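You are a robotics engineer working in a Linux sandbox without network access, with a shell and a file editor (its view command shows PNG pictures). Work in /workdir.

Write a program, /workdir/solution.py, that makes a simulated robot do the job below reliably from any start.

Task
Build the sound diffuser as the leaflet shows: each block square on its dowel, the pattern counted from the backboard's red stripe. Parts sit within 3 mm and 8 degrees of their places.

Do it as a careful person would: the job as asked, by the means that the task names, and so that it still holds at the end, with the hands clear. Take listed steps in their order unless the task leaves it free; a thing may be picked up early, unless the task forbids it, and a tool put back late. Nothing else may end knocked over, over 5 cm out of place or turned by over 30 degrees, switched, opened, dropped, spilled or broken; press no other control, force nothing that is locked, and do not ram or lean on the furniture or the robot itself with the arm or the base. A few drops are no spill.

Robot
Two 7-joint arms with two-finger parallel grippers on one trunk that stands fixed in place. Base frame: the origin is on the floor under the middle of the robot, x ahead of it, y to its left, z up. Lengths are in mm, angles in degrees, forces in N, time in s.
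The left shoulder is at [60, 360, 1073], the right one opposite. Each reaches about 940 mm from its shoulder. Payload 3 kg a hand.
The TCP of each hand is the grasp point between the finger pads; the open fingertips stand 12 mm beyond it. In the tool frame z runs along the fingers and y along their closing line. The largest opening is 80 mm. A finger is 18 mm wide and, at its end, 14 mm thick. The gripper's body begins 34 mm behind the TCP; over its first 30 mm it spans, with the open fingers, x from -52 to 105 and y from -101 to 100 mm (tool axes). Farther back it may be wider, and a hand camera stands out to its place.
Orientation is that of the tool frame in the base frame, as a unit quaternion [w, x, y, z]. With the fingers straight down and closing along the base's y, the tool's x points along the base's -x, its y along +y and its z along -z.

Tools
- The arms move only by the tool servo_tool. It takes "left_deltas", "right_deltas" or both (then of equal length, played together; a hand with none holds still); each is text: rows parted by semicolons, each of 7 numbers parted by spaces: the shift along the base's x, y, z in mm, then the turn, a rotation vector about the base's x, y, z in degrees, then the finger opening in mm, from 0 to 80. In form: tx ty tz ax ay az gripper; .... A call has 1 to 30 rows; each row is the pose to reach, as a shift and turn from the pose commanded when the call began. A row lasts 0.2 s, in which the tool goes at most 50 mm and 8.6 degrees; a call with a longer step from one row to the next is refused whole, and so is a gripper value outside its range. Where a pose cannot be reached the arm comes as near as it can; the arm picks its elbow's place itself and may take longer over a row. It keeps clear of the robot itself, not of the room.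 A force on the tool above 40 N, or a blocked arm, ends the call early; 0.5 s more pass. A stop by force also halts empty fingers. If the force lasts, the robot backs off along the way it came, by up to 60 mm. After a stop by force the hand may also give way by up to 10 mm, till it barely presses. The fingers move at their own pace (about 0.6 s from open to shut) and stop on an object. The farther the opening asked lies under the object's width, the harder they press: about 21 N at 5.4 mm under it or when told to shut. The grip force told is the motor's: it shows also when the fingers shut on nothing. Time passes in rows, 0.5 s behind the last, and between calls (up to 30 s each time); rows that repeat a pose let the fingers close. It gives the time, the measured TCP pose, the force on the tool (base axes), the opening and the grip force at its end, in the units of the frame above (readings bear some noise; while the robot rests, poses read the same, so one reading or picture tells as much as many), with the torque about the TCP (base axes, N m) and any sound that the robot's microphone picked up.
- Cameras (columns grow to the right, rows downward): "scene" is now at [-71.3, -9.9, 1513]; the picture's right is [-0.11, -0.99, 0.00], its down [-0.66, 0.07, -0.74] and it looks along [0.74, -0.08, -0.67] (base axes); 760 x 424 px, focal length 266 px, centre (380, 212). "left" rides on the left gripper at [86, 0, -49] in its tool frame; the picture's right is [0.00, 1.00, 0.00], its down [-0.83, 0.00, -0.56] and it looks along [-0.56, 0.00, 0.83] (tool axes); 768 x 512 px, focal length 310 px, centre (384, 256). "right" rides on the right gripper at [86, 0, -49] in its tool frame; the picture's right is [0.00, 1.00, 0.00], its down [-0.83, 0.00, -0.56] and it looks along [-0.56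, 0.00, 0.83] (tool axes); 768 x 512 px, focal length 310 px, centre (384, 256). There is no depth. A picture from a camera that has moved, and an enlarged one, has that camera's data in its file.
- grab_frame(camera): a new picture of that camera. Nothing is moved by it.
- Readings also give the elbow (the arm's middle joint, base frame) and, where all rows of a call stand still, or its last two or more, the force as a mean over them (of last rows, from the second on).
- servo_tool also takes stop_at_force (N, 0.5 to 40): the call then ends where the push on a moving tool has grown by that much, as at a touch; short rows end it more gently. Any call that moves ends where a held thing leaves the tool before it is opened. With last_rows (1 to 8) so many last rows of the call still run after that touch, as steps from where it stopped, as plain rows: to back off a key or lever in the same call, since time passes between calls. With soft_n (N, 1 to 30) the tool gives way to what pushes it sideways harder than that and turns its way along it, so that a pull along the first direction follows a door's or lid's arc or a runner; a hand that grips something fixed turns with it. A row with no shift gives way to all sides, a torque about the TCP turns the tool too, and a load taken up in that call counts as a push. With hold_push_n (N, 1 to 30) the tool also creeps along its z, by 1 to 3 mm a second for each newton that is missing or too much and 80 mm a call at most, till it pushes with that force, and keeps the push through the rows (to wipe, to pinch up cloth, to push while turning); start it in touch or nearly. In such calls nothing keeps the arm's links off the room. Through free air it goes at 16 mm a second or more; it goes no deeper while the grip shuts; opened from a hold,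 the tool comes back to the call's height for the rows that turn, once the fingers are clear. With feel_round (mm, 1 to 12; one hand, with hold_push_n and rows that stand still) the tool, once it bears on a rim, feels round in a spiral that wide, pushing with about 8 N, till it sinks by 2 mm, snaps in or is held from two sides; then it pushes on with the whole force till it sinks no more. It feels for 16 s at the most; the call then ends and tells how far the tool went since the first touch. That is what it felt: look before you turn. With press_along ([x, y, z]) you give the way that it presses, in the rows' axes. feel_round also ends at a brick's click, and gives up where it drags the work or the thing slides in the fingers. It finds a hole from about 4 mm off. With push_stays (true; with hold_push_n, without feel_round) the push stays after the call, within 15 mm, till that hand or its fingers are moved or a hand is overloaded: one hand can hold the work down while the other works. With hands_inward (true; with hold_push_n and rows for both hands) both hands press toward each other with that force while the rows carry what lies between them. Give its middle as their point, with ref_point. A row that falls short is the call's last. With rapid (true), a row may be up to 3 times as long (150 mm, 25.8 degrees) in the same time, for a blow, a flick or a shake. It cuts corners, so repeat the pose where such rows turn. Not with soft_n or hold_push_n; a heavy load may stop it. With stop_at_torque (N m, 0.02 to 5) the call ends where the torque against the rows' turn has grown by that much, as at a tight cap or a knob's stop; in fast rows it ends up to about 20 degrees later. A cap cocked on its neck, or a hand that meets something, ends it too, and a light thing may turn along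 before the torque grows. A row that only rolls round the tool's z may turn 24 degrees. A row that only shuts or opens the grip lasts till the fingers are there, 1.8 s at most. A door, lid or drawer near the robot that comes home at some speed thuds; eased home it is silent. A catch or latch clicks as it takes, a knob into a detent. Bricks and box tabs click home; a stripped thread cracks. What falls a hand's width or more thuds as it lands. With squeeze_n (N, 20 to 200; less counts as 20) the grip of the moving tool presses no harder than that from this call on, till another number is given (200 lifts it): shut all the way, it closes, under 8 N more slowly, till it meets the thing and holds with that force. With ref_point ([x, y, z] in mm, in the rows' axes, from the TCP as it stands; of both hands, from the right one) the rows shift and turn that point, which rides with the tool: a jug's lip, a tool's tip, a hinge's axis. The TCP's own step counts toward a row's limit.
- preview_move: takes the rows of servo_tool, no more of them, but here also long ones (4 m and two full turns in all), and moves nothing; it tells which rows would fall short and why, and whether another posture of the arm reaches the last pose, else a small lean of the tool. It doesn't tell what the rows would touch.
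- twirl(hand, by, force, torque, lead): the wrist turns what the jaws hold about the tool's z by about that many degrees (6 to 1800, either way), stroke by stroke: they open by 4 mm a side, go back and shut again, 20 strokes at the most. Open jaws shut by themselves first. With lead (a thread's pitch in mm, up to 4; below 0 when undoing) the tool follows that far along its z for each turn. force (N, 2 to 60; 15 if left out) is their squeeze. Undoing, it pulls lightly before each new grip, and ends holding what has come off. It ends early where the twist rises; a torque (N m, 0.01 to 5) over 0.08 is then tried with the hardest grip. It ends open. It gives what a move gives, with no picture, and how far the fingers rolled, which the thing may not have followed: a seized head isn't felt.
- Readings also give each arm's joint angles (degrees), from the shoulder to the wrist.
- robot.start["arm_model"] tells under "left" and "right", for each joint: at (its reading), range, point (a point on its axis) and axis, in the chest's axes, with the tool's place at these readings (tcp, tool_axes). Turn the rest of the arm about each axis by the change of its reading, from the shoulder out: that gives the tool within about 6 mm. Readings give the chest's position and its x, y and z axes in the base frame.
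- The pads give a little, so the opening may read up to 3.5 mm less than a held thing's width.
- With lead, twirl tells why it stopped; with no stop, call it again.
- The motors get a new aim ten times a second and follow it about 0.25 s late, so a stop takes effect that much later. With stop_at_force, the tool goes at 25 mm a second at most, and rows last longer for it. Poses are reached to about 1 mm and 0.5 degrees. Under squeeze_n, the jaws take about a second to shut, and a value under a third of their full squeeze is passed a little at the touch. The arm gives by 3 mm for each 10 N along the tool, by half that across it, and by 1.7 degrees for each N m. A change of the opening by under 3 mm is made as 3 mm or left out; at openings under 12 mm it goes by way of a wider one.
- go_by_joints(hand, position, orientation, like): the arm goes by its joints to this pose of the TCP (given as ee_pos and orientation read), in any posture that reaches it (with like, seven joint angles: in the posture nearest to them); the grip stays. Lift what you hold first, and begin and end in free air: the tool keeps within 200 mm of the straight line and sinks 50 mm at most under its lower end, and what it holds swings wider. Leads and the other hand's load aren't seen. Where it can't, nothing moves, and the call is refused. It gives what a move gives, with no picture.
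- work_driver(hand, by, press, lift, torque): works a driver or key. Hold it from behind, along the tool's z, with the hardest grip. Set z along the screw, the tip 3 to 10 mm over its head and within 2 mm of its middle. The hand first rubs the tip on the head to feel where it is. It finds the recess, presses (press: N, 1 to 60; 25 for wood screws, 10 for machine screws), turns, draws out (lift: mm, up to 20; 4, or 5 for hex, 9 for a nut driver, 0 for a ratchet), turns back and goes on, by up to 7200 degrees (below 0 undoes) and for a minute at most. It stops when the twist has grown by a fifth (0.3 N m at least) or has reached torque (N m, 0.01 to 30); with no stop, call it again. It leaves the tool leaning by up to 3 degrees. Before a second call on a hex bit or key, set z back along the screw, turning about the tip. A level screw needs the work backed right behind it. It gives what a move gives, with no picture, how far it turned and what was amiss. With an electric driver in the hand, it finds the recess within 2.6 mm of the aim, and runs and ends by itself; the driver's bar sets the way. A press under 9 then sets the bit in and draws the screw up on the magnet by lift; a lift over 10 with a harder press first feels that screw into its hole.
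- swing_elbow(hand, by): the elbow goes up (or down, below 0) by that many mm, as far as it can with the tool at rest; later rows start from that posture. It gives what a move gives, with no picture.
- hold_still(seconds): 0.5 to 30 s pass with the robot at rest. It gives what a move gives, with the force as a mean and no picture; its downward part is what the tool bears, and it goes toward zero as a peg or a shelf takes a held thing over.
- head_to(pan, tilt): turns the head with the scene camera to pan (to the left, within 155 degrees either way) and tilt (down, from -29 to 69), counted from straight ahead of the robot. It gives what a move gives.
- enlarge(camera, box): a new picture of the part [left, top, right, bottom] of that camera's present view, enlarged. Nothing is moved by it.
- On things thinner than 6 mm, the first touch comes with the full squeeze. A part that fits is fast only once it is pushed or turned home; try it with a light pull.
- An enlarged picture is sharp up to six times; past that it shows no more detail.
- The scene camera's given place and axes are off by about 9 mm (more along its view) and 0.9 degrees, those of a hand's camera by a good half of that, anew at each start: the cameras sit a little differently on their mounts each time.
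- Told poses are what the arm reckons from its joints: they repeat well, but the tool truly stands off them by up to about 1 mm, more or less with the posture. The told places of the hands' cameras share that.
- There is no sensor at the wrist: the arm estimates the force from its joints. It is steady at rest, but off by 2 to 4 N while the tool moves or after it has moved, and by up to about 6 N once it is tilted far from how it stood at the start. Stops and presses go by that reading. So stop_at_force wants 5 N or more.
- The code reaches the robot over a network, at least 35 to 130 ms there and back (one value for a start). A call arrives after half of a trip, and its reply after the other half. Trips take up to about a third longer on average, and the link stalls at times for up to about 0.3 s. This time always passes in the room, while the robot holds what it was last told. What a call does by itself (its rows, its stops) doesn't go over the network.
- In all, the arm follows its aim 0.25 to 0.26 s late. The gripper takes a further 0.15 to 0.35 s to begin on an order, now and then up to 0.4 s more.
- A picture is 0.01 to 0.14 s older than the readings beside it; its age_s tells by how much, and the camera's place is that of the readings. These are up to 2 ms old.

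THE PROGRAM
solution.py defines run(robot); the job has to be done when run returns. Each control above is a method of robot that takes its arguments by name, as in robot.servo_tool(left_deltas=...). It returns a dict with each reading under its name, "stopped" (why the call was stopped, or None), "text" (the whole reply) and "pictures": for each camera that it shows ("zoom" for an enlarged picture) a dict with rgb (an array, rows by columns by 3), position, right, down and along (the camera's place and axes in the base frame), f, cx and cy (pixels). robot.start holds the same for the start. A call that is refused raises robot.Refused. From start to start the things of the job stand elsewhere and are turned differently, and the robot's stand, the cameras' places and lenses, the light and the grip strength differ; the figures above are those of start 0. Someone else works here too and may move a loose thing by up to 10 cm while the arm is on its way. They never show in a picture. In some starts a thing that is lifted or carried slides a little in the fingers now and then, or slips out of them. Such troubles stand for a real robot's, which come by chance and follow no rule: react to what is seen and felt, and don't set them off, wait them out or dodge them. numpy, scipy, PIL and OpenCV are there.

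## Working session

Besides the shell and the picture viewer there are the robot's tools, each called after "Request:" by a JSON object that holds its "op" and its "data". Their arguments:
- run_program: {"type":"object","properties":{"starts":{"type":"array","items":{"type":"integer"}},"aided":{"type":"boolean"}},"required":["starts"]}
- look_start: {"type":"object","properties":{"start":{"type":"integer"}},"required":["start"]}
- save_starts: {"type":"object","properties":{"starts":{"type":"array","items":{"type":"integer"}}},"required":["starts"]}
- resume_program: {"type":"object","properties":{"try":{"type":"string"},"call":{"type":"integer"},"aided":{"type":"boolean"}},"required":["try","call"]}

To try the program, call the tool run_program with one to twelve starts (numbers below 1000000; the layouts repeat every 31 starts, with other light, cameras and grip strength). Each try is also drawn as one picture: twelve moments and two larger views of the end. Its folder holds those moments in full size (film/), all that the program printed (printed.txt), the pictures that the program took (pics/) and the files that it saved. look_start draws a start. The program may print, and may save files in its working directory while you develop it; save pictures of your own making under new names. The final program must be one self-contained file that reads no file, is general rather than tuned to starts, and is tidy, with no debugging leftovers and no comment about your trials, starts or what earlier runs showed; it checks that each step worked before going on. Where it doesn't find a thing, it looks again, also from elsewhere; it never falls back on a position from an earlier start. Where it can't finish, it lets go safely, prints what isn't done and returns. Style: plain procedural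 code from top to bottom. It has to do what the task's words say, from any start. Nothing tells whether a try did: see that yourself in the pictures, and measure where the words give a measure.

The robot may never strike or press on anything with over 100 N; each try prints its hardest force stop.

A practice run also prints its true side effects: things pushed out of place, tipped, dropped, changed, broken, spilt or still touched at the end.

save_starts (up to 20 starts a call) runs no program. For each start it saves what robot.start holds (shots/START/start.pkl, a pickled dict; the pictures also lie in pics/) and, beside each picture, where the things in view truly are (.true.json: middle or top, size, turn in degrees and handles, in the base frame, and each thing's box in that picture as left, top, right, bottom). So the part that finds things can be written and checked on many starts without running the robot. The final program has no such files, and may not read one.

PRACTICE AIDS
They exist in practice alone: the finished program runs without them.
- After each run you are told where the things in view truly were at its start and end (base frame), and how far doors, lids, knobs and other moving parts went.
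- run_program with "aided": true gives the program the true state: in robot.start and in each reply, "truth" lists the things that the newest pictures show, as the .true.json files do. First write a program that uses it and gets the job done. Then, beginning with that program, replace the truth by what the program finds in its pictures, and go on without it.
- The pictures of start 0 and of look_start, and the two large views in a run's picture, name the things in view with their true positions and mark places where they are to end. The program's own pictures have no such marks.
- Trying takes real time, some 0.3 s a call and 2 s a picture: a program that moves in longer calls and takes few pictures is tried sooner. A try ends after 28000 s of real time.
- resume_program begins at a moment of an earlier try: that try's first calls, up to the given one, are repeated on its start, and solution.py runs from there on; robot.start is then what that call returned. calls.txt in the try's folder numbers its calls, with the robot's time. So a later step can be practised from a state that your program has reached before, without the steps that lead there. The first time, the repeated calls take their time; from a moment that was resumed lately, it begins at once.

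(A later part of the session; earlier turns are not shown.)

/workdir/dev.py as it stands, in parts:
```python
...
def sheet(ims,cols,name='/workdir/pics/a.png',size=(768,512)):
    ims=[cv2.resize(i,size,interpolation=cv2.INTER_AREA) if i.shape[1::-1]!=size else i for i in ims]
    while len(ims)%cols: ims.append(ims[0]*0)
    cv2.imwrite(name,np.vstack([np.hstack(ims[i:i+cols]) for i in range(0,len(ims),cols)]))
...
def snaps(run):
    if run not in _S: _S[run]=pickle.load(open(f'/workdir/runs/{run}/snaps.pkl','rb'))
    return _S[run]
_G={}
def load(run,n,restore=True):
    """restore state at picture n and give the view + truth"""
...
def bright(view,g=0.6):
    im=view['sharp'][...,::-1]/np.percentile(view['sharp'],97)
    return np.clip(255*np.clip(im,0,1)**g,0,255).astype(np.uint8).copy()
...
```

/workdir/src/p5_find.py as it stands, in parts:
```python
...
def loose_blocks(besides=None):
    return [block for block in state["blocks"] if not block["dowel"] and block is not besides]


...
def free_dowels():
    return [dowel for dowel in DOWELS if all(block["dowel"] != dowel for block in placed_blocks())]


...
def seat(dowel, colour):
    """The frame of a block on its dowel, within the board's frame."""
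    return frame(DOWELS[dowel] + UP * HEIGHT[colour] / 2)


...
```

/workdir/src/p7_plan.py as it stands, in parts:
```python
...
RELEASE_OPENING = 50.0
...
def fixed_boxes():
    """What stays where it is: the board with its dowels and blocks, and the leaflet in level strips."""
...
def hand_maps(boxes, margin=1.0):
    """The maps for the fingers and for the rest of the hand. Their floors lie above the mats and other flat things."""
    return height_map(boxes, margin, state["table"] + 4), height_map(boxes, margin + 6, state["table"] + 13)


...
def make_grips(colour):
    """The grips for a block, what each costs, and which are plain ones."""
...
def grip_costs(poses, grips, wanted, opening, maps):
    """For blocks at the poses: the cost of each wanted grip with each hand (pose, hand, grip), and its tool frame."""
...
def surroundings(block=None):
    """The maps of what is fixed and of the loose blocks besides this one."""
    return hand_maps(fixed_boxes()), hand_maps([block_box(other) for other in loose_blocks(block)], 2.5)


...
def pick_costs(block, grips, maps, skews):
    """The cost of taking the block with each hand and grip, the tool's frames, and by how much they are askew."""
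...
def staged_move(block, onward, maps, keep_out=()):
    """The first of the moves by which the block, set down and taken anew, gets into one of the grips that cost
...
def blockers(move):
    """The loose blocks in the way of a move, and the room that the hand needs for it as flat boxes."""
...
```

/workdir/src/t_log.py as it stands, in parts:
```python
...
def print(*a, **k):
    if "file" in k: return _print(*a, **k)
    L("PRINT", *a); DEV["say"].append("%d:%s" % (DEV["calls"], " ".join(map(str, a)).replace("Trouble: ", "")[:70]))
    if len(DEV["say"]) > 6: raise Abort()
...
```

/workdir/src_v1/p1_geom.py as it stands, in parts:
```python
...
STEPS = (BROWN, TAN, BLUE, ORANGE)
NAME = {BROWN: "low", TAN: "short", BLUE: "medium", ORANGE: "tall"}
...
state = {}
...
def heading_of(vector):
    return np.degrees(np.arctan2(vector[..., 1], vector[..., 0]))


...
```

```bash
cd /workdir; export OMP_NUM_THREADS=1 OPENBLAS_NUM_THREADS=1; cat >> dev.py <<'E'
def survey_state(run,i):
    """state after the i-th survey of a run"""
    S=snaps(run); n=sorted(-k for k in S if k<0)[i]
    if not _G: _G.update({c:make_grips(c) for c in STEPS})
    state.clear(); state.update(copy.deepcopy(S[-n]['state'])); state['grips']=_G; state['spots']=S[-n]['spots']
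    return n
def survey_views(run,n):
    views=[load(run,k,False)[0] for k in range(n-13,n+1)]
    return views[:3]+views[4:]
E
cat > t_tmp.py <<'E'
from dev import *
ims=[]
for run in ('015_start103','015_start119'):
    n=survey_state(run,-2); print(run,n,free_dowels(),state['board'][:3,3],heading_of(state['board'][:3,0]))
    for b in loose_blocks():
        g=state['grips'][b['colour']][0]; p=pick_costs(b,g,surroundings(b),(0,))[0]
        print(NAME[b['colour']],b['frame'][:3,3],b['frame'][:3,2],'sure',b['sure'],'pick',p.min(1))
    for d in free_dowels():
        c=state['pattern'][d]; g=state['grips'][c][0]
        k=grip_costs(np.array([state['board']@seat(d,c)]),g,np.ones(len(g),bool),RELEASE_OPENING,(hand_maps(fixed_boxes()),hand_maps([])))[0]; print(d,k.min(2))
    tv=survey_views(run,n); ims+=[bright(tv[0]),bright(tv[1]),bright(tv[2])]
sheet(ims,3,size=(600,400))
E
python t_tmp.py
```

```text
015_start103 181 [(0, 1), (1, 2)] [780.89  56.08 757.31] -97.68436440631979
tall [ 601.77 -396.58  761.6 ] [-0.27 -0.96  0.  ] sure 11.744622140309692 pick [ inf 3.56]
tall [ 644.82 -439.44  761.78] [ 0.19  0.98 -0.  ] sure 3.007071816964525 pick [ inf 4.23]
(0, 1) [[0.26 1.  ]]
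(1, 2) [[0.51 1.62]]
015_start119 187 [(0, 1)] [763.71  31.89 758.66] 0.810151009110975
tall [ 934.75 -276.59  762.62] [-0.09  1.    0.  ] sure 8.837942681241794 pick [inf inf]
(0, 1) [[0.5  0.17]]
```

View /workdir/pics/a.png

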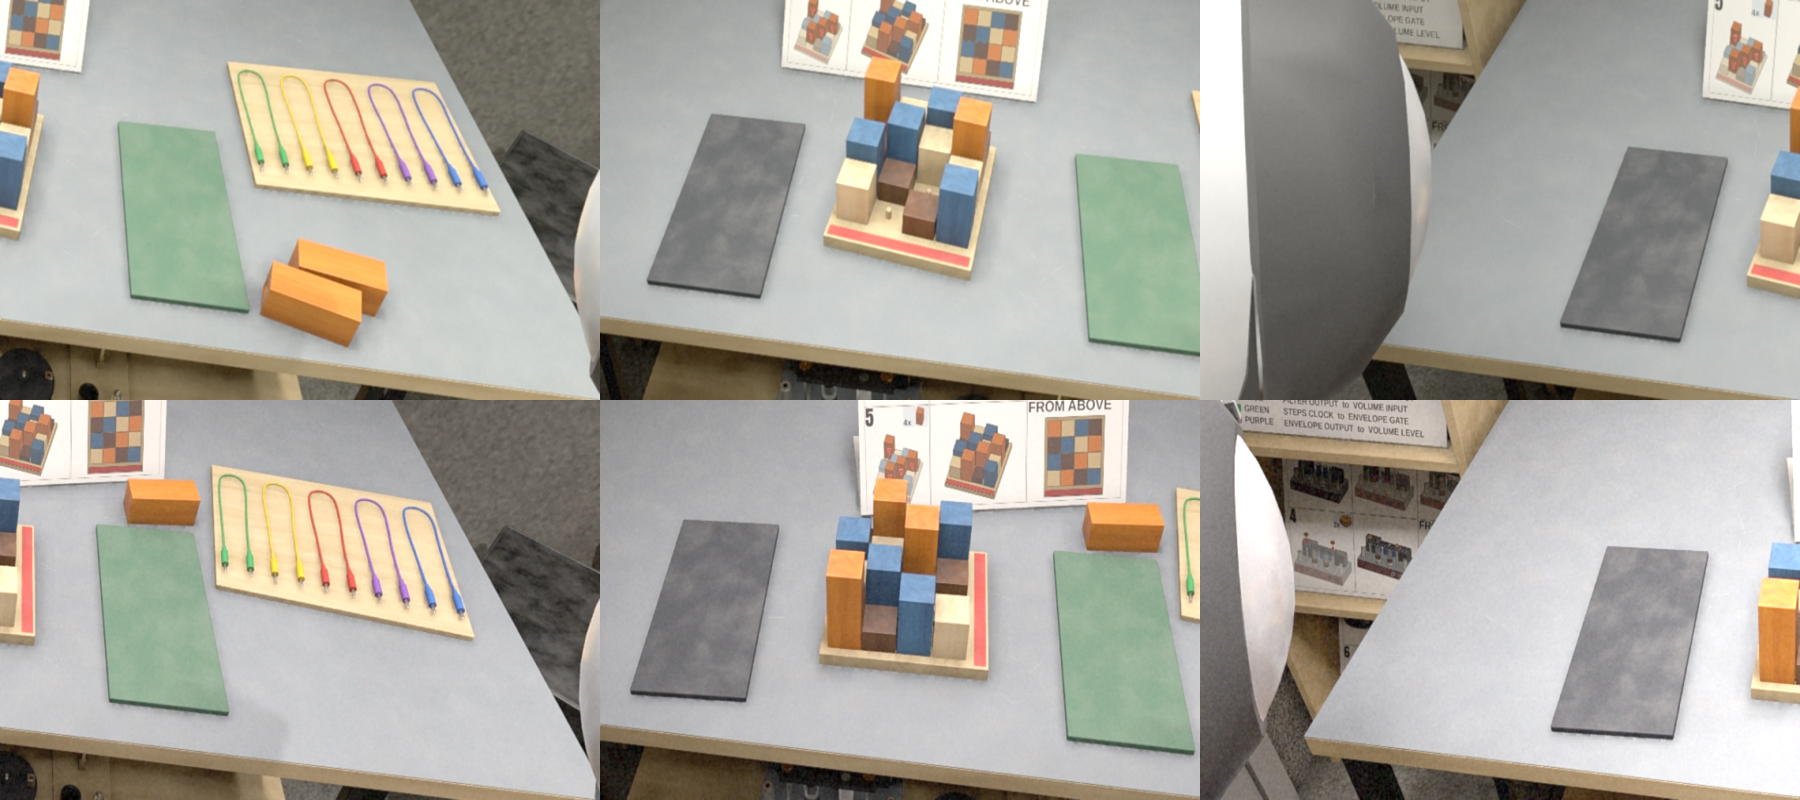

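```bash
cd /workdir; export OMP_NUM_THREADS=1 OPENBLAS_NUM_THREADS=1; cat > t_tmp.py <<'E'
from dev import *
run='015_start103'; n=survey_state(run,-2)
def lean_of(f): return int(np.degrees(np.arccos(min(1,-f[2,2]))))
for b in loose_blocks():
    g,own,_=state['grips'][4]; maps=surroundings(b); p=pick_costs(b,g,maps,(0,))[0][1]
    print([(int(np.degrees(np.arctan2(-g[i][0,2],-g[i][2,2]))),g[i][:3,3].round().tolist(),round(p[i])) for i in np.argsort(p)[:40:4]])
    puts,tools=grip_costs(np.array([state['board']@seat((1,2),4)]),g,np.ones(len(g),bool),RELEASE_OPENING,maps)
    t=time.time(); m=staged_move(b,puts[0]+own/2,maps); print(m['cost'],time.time()-t,m.get('skew'),m['grip'][:3,3],lean_of(m['take']),m['goal'][:3,3],m['goal'][2,2],[x['frame'][:3,3] for x in blockers(m)[0]])
    for x in blockers(m)[0]:
        a=staged_move(x,None,surroundings(x),blockers(m)[1]); print('  aside',a['cost'],a.get('skew'),a['grip'][:3,3],lean_of(a['take']),a['goal'][:3,3],a['goal'][2,2],len(blockers(a)[0]))
E
python t_tmp.py
```

```text
[(-119, [-13.0, 0.0, -46.0], 4), (-127, [-7.0, 0.0, -46.0], 6), (-135, [-13.0, 0.0, -46.0], 8), (-89, [-13.0, 0.0, 0.0], 52), (-97, [-13.0, 0.0, 38.0], 52), (-82, [-13.0, 0.0, 46.0], 53), (-105, [-13.0, 0.0, 0.0], 53), (-89, [-7.0, 0.0, 38.0], 53), (82, [13.0, 0.0, 0.0], 53), (97, [13.0, 0.0, 46.0], 54)]
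101.92683422413747 2.972191572189331 0 [ 0.   0.  38.5] 44 [660.   268.08 795.85] 1.0 [array([ 644.82, -439.44,  761.78])]
  aside 100.39643938068718 0 [ 0.   0.  38.5] 45 [ 660.   -131.92  795.85] 1.0 1
[(119, [13.0, 0.0, -46.0], 4), (-127, [-7.0, 0.0, -46.0], 6), (-135, [-7.0, 0.0, -46.0], 9), (-142, [-7.0, 0.0, -46.0], 19), (82, [13.0, 0.0, 46.0], 52), (97, [13.0, 0.0, 38.0], 53), (-89, [-13.0, 0.0, 46.0], 53), (75, [13.0, 0.0, 38.0], 53), (-97, [-13.0, 0.0, 38.0], 53), (82, [7.0, 0.0, 0.0], 53)]
101.27014957466957 2.8022048473358154 0 [ 0.   0.  38.5] 45 [660.   268.08 795.85] 1.0 [array([ 601.77, -396.58,  761.6 ])]
  aside 101.01908376657798 0 [ 0.   0.  38.5] 44 [ 644.   -547.92  795.85] 1.0 1
```

```bash
cd /workdir && ls && cat build.sh && wc -l src/*.py && cat src/p1_geom.py src/p2*.py
```

```text
__pycache__
base.py
build.sh
dev.py
mk_slip.sh
ov.py
pics
reach.py
runs
shots
solution.py
src
src_v1
start0
stats.py
stats2.py
summ.py
t_acc.py
t_cal.py
t_col.py
t_flat.py
t_h.py
t_held.py
t_hole.py
t_ik.py
t_l2.py
t_l3.py
t_leaf.py
t_plan.py
t_rel.py
t_seat.py
t_tmp.py
#!/bin/sh
# usage: build.sh [dev]
cd /workdir; cat src/p[0-9]*.py > solution.py; [ "$1" = dev ] && cat src/t_log.py >> solution.py; python -m py_compile solution.py && wc -l solution.py
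   78 src/p1_geom.py
   67 src/p2_arm.py
   48 src/p3_move.py
  260 src/p4_see.py
  351 src/p5_find.py
   63 src/p6_leaflet.py
  272 src/p7_plan.py
  216 src/p8_work.py
  162 src/p9_run.py
   40 src/t_collect.py
   73 src/t_log.py
 1630 total
"""Build the skyline diffuser: read the leaflet, then set each block on its dowel, lowest blocks first."""
import itertools
from functools import partial

import cv2
import numpy as np
from scipy.optimize import least_squares, linear_sum_assignment
from scipy.spatial.transform import Rotation

# Lengths are in mm and angles in degrees. A frame is a 4 x 4 pose matrix; most helpers also take stacks of them.
# A block's frame has its origin in the middle and its z from the hole to the top.
# The board's frame lies in the middle of its upper face, with y pointing away from the red stripe.
PLAIN, BROWN, TAN, BLUE, ORANGE, RED, GREEN, HIDDEN, ANY = range(9)
STEPS = (BROWN, TAN, BLUE, ORANGE)
NAME = {BROWN: "low", TAN: "short", BLUE: "medium", ORANGE: "tall"}
HEIGHT = {BROWN: 30.0, TAN: 55.0, BLUE: 80.0, ORANGE: 105.0}
WIDTH = 44.0
BOARD_THICK, DOWEL_HEIGHT, DOWEL_RADIUS, PITCH = 18.0, 14.0, 4.0, 46.0
DOWELS = {(row, col): np.array([(col - 1.5) * PITCH, (row - 1.5) * PITCH + 10.0, 0.0])
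          for row in range(4) for col in range(4)}
SIDE = {"left": 1, "right": -1}
UP = np.array([0.0, 0.0, 1.0])

state = {}


class Trouble(Exception):
    """A step did not go as planned; the table has to be looked over again."""


# ---------------------------------------------------------------- frames

def frame(place=(0, 0, 0), turn=(0, 0, 0)):
    """Frames from places and rotation vectors."""
    place, turn = np.broadcast_arrays(np.asarray(place, float), np.asarray(turn, float))
    out = np.zeros(place.shape[:-1] + (4, 4))
    out[..., :3, :3] = Rotation.from_rotvec(np.radians(turn.reshape(-1, 3))).as_matrix().reshape(place.shape + (3,))
    out[..., :3, 3] = place
    out[..., 3, 3] = 1
    return out


def inverse(f):
    return np.linalg.inv(f)


def apply(f, points):
    return np.asarray(points, float) @ np.swapaxes(f[..., :3, :3], -1, -2) + f[..., None, :3, 3]


def turn_between(a, b):
    """The rotation vector that turns frame a into frame b."""
    rel = b[..., :3, :3] @ np.swapaxes(a[..., :3, :3], -1, -2)
    return Rotation.from_matrix(rel.reshape(-1, 3, 3)).as_rotvec(degrees=True).reshape(rel.shape[:-1])


def nudged(f, change):
    """The frame shifted by change[:3] and turned about its own origin by change[3:], both in base axes."""
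    change = np.asarray(change, float)
    out = frame(turn=change[..., 3:]) @ f
    out[..., :3, 3] = f[..., :3, 3] + change[..., :3]
    return out


def raised(f, by):
    out = np.array(f)
    out[..., 2, 3] += by
    return out


def heading_of(vector):
    return np.degrees(np.arctan2(vector[..., 1], vector[..., 0]))


def tool_frame(place, heading, lean):
    """A tool that points down, its camera side toward heading and its fingers leaning that way by lean."""
    return frame(place, UP * heading) @ frame(turn=(0, -lean, 0)) @ frame(turn=(180, 0, 0))


# ---------------------------------------------------------------- the arms' kinematics

def arm_frames(hand, joints):
    """For rows of joint angles: the tool's frames, and a point on each joint's axis with its direction."""
    model = state["arms"][hand]
    turn = np.tile(np.eye(3), (len(joints), 1, 1))
    shift = np.tile(state["chest"], (len(joints), 1))
    points, axes = np.zeros((2, len(joints), 7, 3))
    for i in range(7):
        points[:, i] = turn @ model["point"][i] + shift
        axes[:, i] = turn @ model["axis"][i]
        cross = np.cross(np.eye(3), model["axis"][i])
        angle = np.radians(joints[:, i] - model["at"][i])[:, None, None]
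        turn = turn @ (np.eye(3) + np.sin(angle) * cross + (1 - np.cos(angle)) * (cross @ cross))
        shift = points[:, i] - turn @ model["point"][i]
    tools = np.tile(np.eye(4), (len(joints), 1, 1))
    tools[:, :3, :3] = turn @ model["tool_axes"].T
    tools[:, :3, 3] = turn @ model["tcp"] + shift
    return tools, points, axes


def joint_limits(hand):
    """The joints' ranges with a margin, the elbow kept up and a little bent."""
    low, high = state["arms"][hand]["range"].T + [[7.0], [-7.0]]
    low[2], high[2], low[3] = -50.0, 50.0, 34.0
    return low, high


def converge(hand, tools, joints, rounds, pull=0.0, free_roll=False):
    """Damped least-squares steps toward the tool frames. Gives the joint angles and which of them arrived."""
    low, high = joint_limits(hand)
    if free_roll:
        low[6], high[6] = -720.0, 720.0
    joints = np.clip(joints, low, high)
    for done in range(rounds + 1):
        now, points, axes = arm_frames(hand, joints)
        error = np.hstack([tools[:, :3, 3] - now[:, :3, 3], 200 * np.radians(turn_between(now, tools))])
        size = np.linalg.norm(error, axis=1)
        if done == rounds:
            break
        error *= np.minimum(1, 80 / np.maximum(size, 1e-9))[:, None]
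        columns = np.concatenate([np.cross(axes, now[:, None, :3, 3] - points), 200 * axes], 2)
        wish = np.zeros_like(joints)
        wish[:, 2] = -pull * np.radians(joints[:, 2])
        for _ in range(2):
            rest = error - np.einsum("nji,nj->ni", columns, wish)
            normal = np.swapaxes(columns, 1, 2) @ columns + (9 + 8 * size)[:, None, None] * np.eye(6)
            step = np.degrees(wish + (columns @ np.linalg.solve(normal, rest[..., None]))[..., 0])
            pinned = ((joints <= low) & (step < 0)) | ((joints >= high) & (step > 0))
            columns = columns * ~pinned[..., None]
        joints = np.clip(joints + step, low, high)
    return joints, size < 0.7


def solve_arm(hand, tools):
    """Elbow-up joint angles for each tool frame, and which frames are in reach."""
    model = state["arms"][hand]
    joints = np.tile([0.0, 35.0, 0.0, 85.0, 0.0, 55.0, 0.0], (len(tools), 1))
    joints[:, 0] = heading_of(tools[:, :3, 3] - state["chest"] - model["point"][0]) * model["axis"][0, 2]
    now, _, axes = arm_frames(hand, joints)
    roll = heading_of(tools[:, :3, 1]) - heading_of(now[:, :3, 1])
    joints[:, 6] = roll * np.sign(axes[:, 6, 2])
    joints, _ = converge(hand, tools, joints, 14, pull=0.3, free_roll=True)
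    middle = model["range"][6].mean()
    joints[:, 6] = (joints[:, 6] - middle + 180) % 360 - 180 + middle
    return converge(hand, tools, joints, 10)
```

```bash
cd /workdir && cat src/p3*.py src/p4*.py
```

```text
# ---------------------------------------------------------------- moving

def note(reply):
    """Keep the newest readings."""
    for hand in SIDE:
        if hand + "_ee_pos" in reply:
            w, x, y, z = reply[hand + "_orientation"]
            state["tool"][hand] = frame(reply[hand + "_ee_pos"], Rotation.from_quat([x, y, z, w]).as_rotvec(degrees=True))
            state["joints"][hand] = np.array(reply[hand + "_joint angles"], float)
            state["gap"][hand] = reply[hand + "_finger_gap"]
            state["squeeze"][hand] = reply[hand + "_finger_force"]
    return reply


def send_rows(robot, hand, frames, **options):
    """One servo call through the frames. Gives the reason for a stop, or None."""
    aim = state["aim"][hand]
    rows = ["%.2f %.2f %.2f %.3f %.3f %.3f %.1f" % (*(f[:3, 3] - aim[:3, 3]), *turn_between(aim, f), state["opening"][hand])
            for f in frames]
    reply = note(robot.servo_tool(**{hand + "_deltas": "; ".join(rows)}, **options))
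    tool = state["tool"][hand]
    miss = np.concatenate([tool[:3, 3] - frames[-1][:3, 3], turn_between(frames[-1], tool)])
    lost_track = reply["stopped"] or np.abs(miss).max() > 6
    state["aim"][hand] = tool if lost_track else nudged(frames[-1], 0.3 * miss)
    return reply["stopped"]


def glide(robot, hand, waypoints, step=40.0, rest=0, **options):
    """Move the tool straight from waypoint to waypoint. Gives the reason for a stop, or None."""
    frames, last = [], state["aim"][hand]
    for goal in waypoints:
        change = np.concatenate([goal[:3, 3] - last[:3, 3], turn_between(last, goal)])
        count = int(max(np.linalg.norm(change[:3]) / step, np.linalg.norm(change[3:]) / 8.0)) + 1
        frames += [nudged(last, change * (i + 1) / count) for i in range(count)]
        last = goal
    frames += [last] * rest
    for first in range(0, len(frames), 21):
        stopped = send_rows(robot, hand, frames[first:first + 21], **options)
        if stopped:
            return stopped
    return None


def set_opening(robot, hand, opening):
    state["opening"][hand] = opening
    return glide(robot, hand, [state["aim"][hand]], rest=2)


# ---------------------------------------------------------------- pictures

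# Each label's typical log(red / green), log(green / blue) and brightness, with the table taken as grey.
SWATCHES = ((PLAIN, 0.0, 0.0, 4.3), (BLUE, -0.30, -0.24, 4.0), (BLUE, -0.18, -0.19, 4.8), (GREEN, -0.25, 0.22, 4.2),
            (TAN, 0.17, 0.38, 4.3), (TAN, 0.06, 0.26, 5.4), (BROWN, 0.29, 0.16, 4.2), (BROWN, 0.45, 0.40, 3.4),
            (BROWN, 0.26, 0.20, 2.4), (ORANGE, 0.55, 0.58, 5.0), (ORANGE, 0.68, 0.95, 3.6), (ORANGE, 0.30, 0.85, 5.2),
            (RED, 0.92, 0.14, 4.3))
OPPONENT = np.array([[1, -1, 0], [0, 1, -1], [1 / 3, 1 / 3, 1 / 3]], np.float32)
CORNERS = np.array(list(itertools.product((-1.0, 1.0), repeat=3)))
LATTICE = np.array(list(itertools.product((-1.0, 0.0, 1.0), repeat=3)))


def box(low, high):
    """A box along the axes, as its frame and its half sizes."""
    return frame(np.add(low, high) / 2), np.abs(np.subtract(high, low)) / 2


def finger_boxes(gap):
    """The fingers in the tool's frame."""
    inner = gap / 2
    return [box((-wide, side * (inner + near), low), (wide, side * (inner + far), high)) for side in (-1, 1)
            for wide, near, far, low, high in ((9, 0, 14, -12, 12), (10.5, 6, 26, -34, -10))]


def camera_frame(view):
    return view["told"] @ state["mount"][view["camera"]]


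def pixels(view, points):
    """Where points of the base frame lie in the picture, and their depth."""
    camera = camera_frame(view)
    local = (points - camera[:3, 3]) @ camera[:3, :3]
    depth = np.maximum(local[..., 2], 1.0)
    return view["f"] * local[..., :2] / depth[..., None] + view["centre"], depth


def onto_level(view, spots, level):
    """Where the rays through these pixels meet a level plane."""
    camera = camera_frame(view)
    rays = np.column_stack([(spots - view["centre"]) / view["f"], np.ones(len(spots))]) @ camera[:3, :3].T
    return camera[:3, 3] + rays * ((level - camera[2, 3]) / np.minimum(rays[:, 2:], -1e-3))


def look_up(image, spots):
    """The image's values at the nearest pixels; spots outside it get the rim's."""
    high, wide = image.shape[:2]
    index = np.clip(spots[..., 1] + 0.5, 0, high - 1).astype(int) * wide + np.clip(spots[..., 0] + 0.5, 0, wide - 1).astype(int)
    return image.reshape(high * wide, *image.shape[2:]).take(index, axis=0)


def paint_box(image, view, f, half, value):
    spots, depth = pixels(view, apply(f, CORNERS * half))
    if depth.min() > 5:
        cv2.fillConvexPoly(image, cv2.convexHull(spots.round().astype(np.int32)), value)


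def told_frame(picture):
    axes = np.column_stack([picture["right"], picture["down"], picture["along"]])
    return frame(picture["position"], Rotation.from_matrix(axes).as_rotvec(degrees=True))


def make_view(camera, picture):
    """A picture with its camera's data and a colour label for each pixel."""
    told = told_frame(picture)
    rgb = np.asarray(picture["rgb"], np.float32)
    tone = np.log(cv2.GaussianBlur(rgb, (0, 0), 1.0) + 4) @ OPPONENT.T
    view = {"camera": camera, "told": told, "f": picture["f"], "centre": np.array([picture["cx"], picture["cy"]]) - 0.5,
            "sharp": cv2.GaussianBlur(rgb, (0, 0), 0.7), "tone": tone, "own": []}
    if camera not in state["cast"]:
        greys = tone[(np.abs(tone[..., :2]).max(2) < 0.2) & (tone[..., 2] > 4.1) & (tone[..., 2] < 5.3)]
        state["cast"][camera] = np.median(greys[:, :2], 0) if len(greys) else np.zeros(2)
    tone[..., :2] -= state["cast"][camera]
    swatches = np.array(SWATCHES, np.float32)
    distances = [((tone - s[1:]) ** 2) @ np.float32([1, 1, 0.008]) for s in swatches]
    label = swatches[np.argmin(distances, 0), 0].astype(np.uint8)
    label[(label == PLAIN) & (view["sharp"][..., :2].min(2) > 247)] = TAN
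    label[[0, -1]] = label[:, [0, -1]] = HIDDEN
    view["label"], view["plain_label"] = label, label.copy()
    if camera in SIDE:
        view["tool"] = told @ state["tool_from_camera"][camera]
        view["own"] = [(view["tool"] @ f, half) for f, half in finger_boxes(state["gap"][camera])]
        for f, half in view["own"]:
            paint_box(label, view, f, half + 1, HIDDEN)
    return view


def grab(robot, camera):
    return make_view(camera, note(robot.grab_frame(camera=camera))["pictures"][camera])


def enlarged(robot, view, points):
    """A new picture of the part of the present view in which the points lie."""
    high, wide = view["label"].shape
    spots = pixels(view, np.asarray(points, float))[0]
    low = np.clip(spots.min(0), 0, (wide - 40, high - 40))
    part = [int(v) for v in (*low, *np.clip(spots.max(0), low + 40, (wide, high)))]
    return make_view(view["camera"], robot.enlarge(camera=view["camera"], box=part)["pictures"]["zoom"])


# ---------------------------------------------------------------- fitting boxes to pictures
# A shape is a list of pieces (frame within the shape, half sizes, colour).

EDGES = np.array([(a, b) for a, b in itertools.combinations(range(8), 2) if np.abs(CORNERS[a] - CORNERS[b]).sum() == 2])
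EDGE_FACES = np.array([[axis + 3 * (CORNERS[a, axis] > 0) for axis in range(3) if CORNERS[a, axis] == CORNERS[b, axis]]
                       for a, b in EDGES])
BEVEL = 0.25  # wooden edges show this much inside the sharp box
BOARD_SHAPE = [(*box((-100, -110, -BOARD_THICK), (100, 110, 0)), TAN), (*box((-96, -106, 0), (96, -90, 0.1)), RED)]


def half_size(colour):
    return np.array([WIDTH, WIDTH, HEIGHT[colour]]) / 2


def block_shape(colour):
    return [(np.eye(4), half_size(colour), colour)]


def outline(view, frames, half, count):
    """Points along the edges of boxes as the view shows them. For each edge in sight: its box, its number, whether
    it bounds the silhouette, its outward normal in the picture, and its points' pixels and depths."""
    local = (inverse(camera_frame(view)) @ frames).astype(np.float32)
    eye = -np.einsum("nij,ni->nj", local[:, :3, :3], local[:, :3, 3])
    facing = np.hstack([eye < -half, eye > half])[:, EDGE_FACES].sum(2)
    which, edge = np.nonzero(facing)
    corners = np.float32(CORNERS * half) @ np.swapaxes(local[:, :3, :3], 1, 2) + local[:, None, :3, 3]
    start, end = corners[which, EDGES[edge, 0]], corners[which, EDGES[edge, 1]]
    line = np.cross(start, end)
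    outward = np.where((line * local[which, :3, 3]).sum(1) > 0, -1, 1) / (np.hypot(line[:, 0], line[:, 1]) + 1e-9)
    points = start[:, None] + (end - start)[:, None] * np.float32((np.arange(count) + 0.5) / count)[:, None]
    depth = np.maximum(points[..., 2], 1)
    spots = points[..., :2] * (view["f"] / depth)[..., None] + np.float32(view["centre"])
    return which, edge, facing[which, edge] == 1, np.float32(line[:, :2] * outward[:, None]), spots, depth


def match(views, shape, frames, reach, count=3):
    """How well the shape at each of the frames explains the pictures, from below 0 to about 1: its colour should lie
    just inside each edge, and something else at most reach away on the other side."""
    gain, weight = np.zeros((2, len(frames)))
    for view, (place, half, colour) in itertools.product(views, shape):
        which, _, bounds, normal, spots, depth = outline(view, frames @ place, half, count)
        across = normal[:, None] * np.maximum(reach * view["f"] / depth, 1.6)[..., None]
        inner = look_up(view["label"], spots - across)
        step = look_up(view["tone"], spots - across) - look_up(view["tone"], spots + across)
        contrast = np.minimum(np.sqrt(step ** 2 @ np.float32([36, 36, 12])), 1)
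        own, bare, shown = inner == colour, (inner == PLAIN) | (inner == GREEN), inner != HIDDEN
        worth = np.where(bounds, 1.0, 0.5)
        gain += np.bincount(which, (own * (0.3 + 0.7 * contrast) - 0.5 * bare).sum(1) * worth, len(frames))
        weight += np.bincount(which, (0.5 * shown + 0.5 * (own | bare)).sum(1) * worth, len(frames))
    return gain / (weight + 0.5 * count)


def search(score, start, spread, reaches, axes=None, tries=120):
    """Improve a frame by rounds of random trials that score(frames, reach) judges.
    The spread (three shifts, three turns) is along the given axes."""
    axes = np.eye(3) if axes is None else axes[:3, :3]
    random, spread, best = np.random.default_rng(0), np.array(spread, float), start
    for reach in reaches:
        changes = random.normal(size=(tries, 6)) * spread
        changes[0] = 0
        in_base = (changes.reshape(-1, 3) @ axes.T).reshape(-1, 6)
        top = np.argsort(-score(nudged(best, in_base), reach))[:max(tries // 20, 4)]
        best = nudged(best, in_base[top].mean(0))
        spread = 0.45 * spread + 0.45 * changes[top].std(0)
    return best


def screened(eye, points, boxes, margin):
    """Which points the boxes hide from the eye."""
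    hidden = np.zeros(len(points), bool)
    for f, half in boxes:
        origin = (eye - f[:3, 3]) @ f[:3, :3]
        rays = (points - eye) @ f[:3, :3] + 1e-9
        a, b = (-half - margin - origin) / rays, (half + margin - origin) / rays
        enter, leave = np.minimum(a, b).max(1), np.maximum(a, b).min(1)
        hidden |= (enter < leave) & (enter < 1) & (leave > 0)
    return hidden


def edge_samples(view, f, shape, screens, dowels):
    """The points on the shape's edges that the view can see: their places within the shape, normals and colours."""
    eye = camera_frame(view)[:3, 3]
    solid = [(f @ place, half) for place, half, _ in shape if half[2] > 10]
    samples = []
    for place, half, colour in shape:
        count = 24 if half[0] > WIDTH else 9
        _, edge, _, normal, _, _ = outline(view, (f @ place)[None], half, count)
        start, end = CORNERS[EDGES[edge, 0]], CORNERS[EDGES[edge, 1]]
        upper = (start[:, 2] > 0) | (len(shape) == 1)
        points = (start[:, None] + (end - start)[:, None] * np.linspace(0.08, 0.92, count)[:, None])[upper]
        points *= half - BEVEL * (half[2] > 1)
        points = apply(place, points.reshape(-1, 3))
        others = [(g, h) for g, h in solid if not np.allclose(g, f @ place)]
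        keep = ~screened(eye, apply(f, points), others + screens + view["own"], 1.0)
        samples.append((points[keep], np.repeat(normal[upper], count, 0)[keep], np.full(keep.sum(), colour)))
    for foot in dowels:
        sight = apply(inverse(f), [eye])[0] - foot
        if np.hypot(*sight[:2]) > 0.35 * sight[2]:
            aside = DOWEL_RADIUS * np.cross(UP, sight) / np.hypot(*sight[:2])
            points = np.array([foot + side * aside + UP * z for side in (1, -1) for z in (4, 7, 10)])
            spots = pixels(view, apply(f, points))[0]
            along = np.repeat(spots[[2, 5]] - spots[[0, 3]], 3, 0)
            keep = ~screened(eye, apply(f, points), solid + screens + view["own"], 2.0)
            normal = along[:, ::-1] * (1, -1) / np.linalg.norm(along, axis=1, keepdims=True).clip(1e-6)
            samples.append((points[keep], normal[keep], np.full(keep.sum(), TAN)))
    points, normals, colours = (np.concatenate(part) for part in zip(*samples))
    spots, depth = pixels(view, apply(f, points))
    inside = (depth > 20) & (spots > 6).all(1) & (spots < np.array(view["label"].shape[::-1]) - 7).all(1)
    return points[inside], normals[inside], colours[inside]


def find_edges(view, f, shape, window, screens, dowels=()):
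    """The picture's edges within window of the shape's: (view, points, normals, pixels), and how many were sought."""
    points, normals, colours = edge_samples(view, f, shape, screens, dowels)
    if not len(points):
        return (view, points, normals, np.zeros((0, 2))), 0
    spots, depth = pixels(view, apply(f, points))
    span = np.maximum(window * view["f"] / depth, 2.5)
    steps = np.linspace(-1, 1, 21)
    lines = spots[:, None] + normals[:, None] * (span[:, None] * steps)[..., None]
    along = (normals[:, ::-1] * (1, -1))[:, None]
    profile = sum(cv2.remap(view["sharp"], np.float32(lines + k * along), None, cv2.INTER_CUBIC) for k in (-1.5, 0, 1.5)) / 3
    slope = np.linalg.norm(np.gradient(profile, axis=1) @ OPPONENT.T * (1.5, 1.5, 1), axis=2)
    slope /= (span * (steps[1] - steps[0]) * (profile.mean((1, 2)) + 15))[:, None]
    peaks = (slope[:, 1:-1] >= slope[:, :-2]) & (slope[:, 1:-1] > slope[:, 2:])
    at = (peaks * slope[:, 1:-1] * np.exp(-steps[1:-1] ** 2)).argmax(1) + 1
    rows = np.arange(len(points))
    before, peak, after = slope[rows, at - 1], slope[rows, at], slope[rows, at + 1]
    offset = steps[at] + (steps[1] - steps[0]) * (before - after) / (2 * (before - 2 * peak + after) - 1e-9)
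    found = spots + normals * (offset * span)[:, None]
    beside = [(look_up(view["label"], found + k * normals) == colours) | (colours == ANY) for k in (-5, -3, 3)]
    good = peaks[rows, at - 1] & (peak > 0.022) & np.any(beside, 0)
    return (view, points[good], normals[good], found[good]), len(points)


def edge_errors(f, found):
    """How far the shape's edges lie from those found, in pixels."""
    return np.concatenate([((pixels(view, apply(f, points))[0] - spots) * normals).sum(1)
                           for view, points, normals, spots in found])


def fit(views, start, shape, spread, windows, screens=(), dowels=(), axes=None):
    """Lay the shape's edges onto the pictures' edges, staying near the start by the spread along the given axes.
    Gives the frame and the share of the edge points in sight that agree with it."""
    axes = np.eye(3) if axes is None else axes[:3, :3]
    basis = np.kron(np.eye(2), axes) * np.array(spread, float)
    change, sought = np.zeros(6), 0
    for window in windows:
        found, counts = zip(*[find_edges(view, nudged(start, basis @ change), shape, window, list(screens), dowels)
                              for view in views])
        sought = sum(counts)
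        for _ in range(4):
            errors = edge_errors(nudged(start, basis @ change), found)
            slopes = np.column_stack([edge_errors(nudged(start, basis @ (change + 0.01 * e)), found) - errors
                                      for e in np.eye(6)]) / 0.01
            weighted = slopes.T / (1 + (errors / max(0.5 * window, 0.7)) ** 2)
            change -= np.linalg.solve(weighted @ slopes + np.eye(6), weighted @ errors + change)
    best = nudged(start, basis @ change)
    return best, (np.abs(edge_errors(best, found)) < 1.5).sum() / (sought + 5)
```

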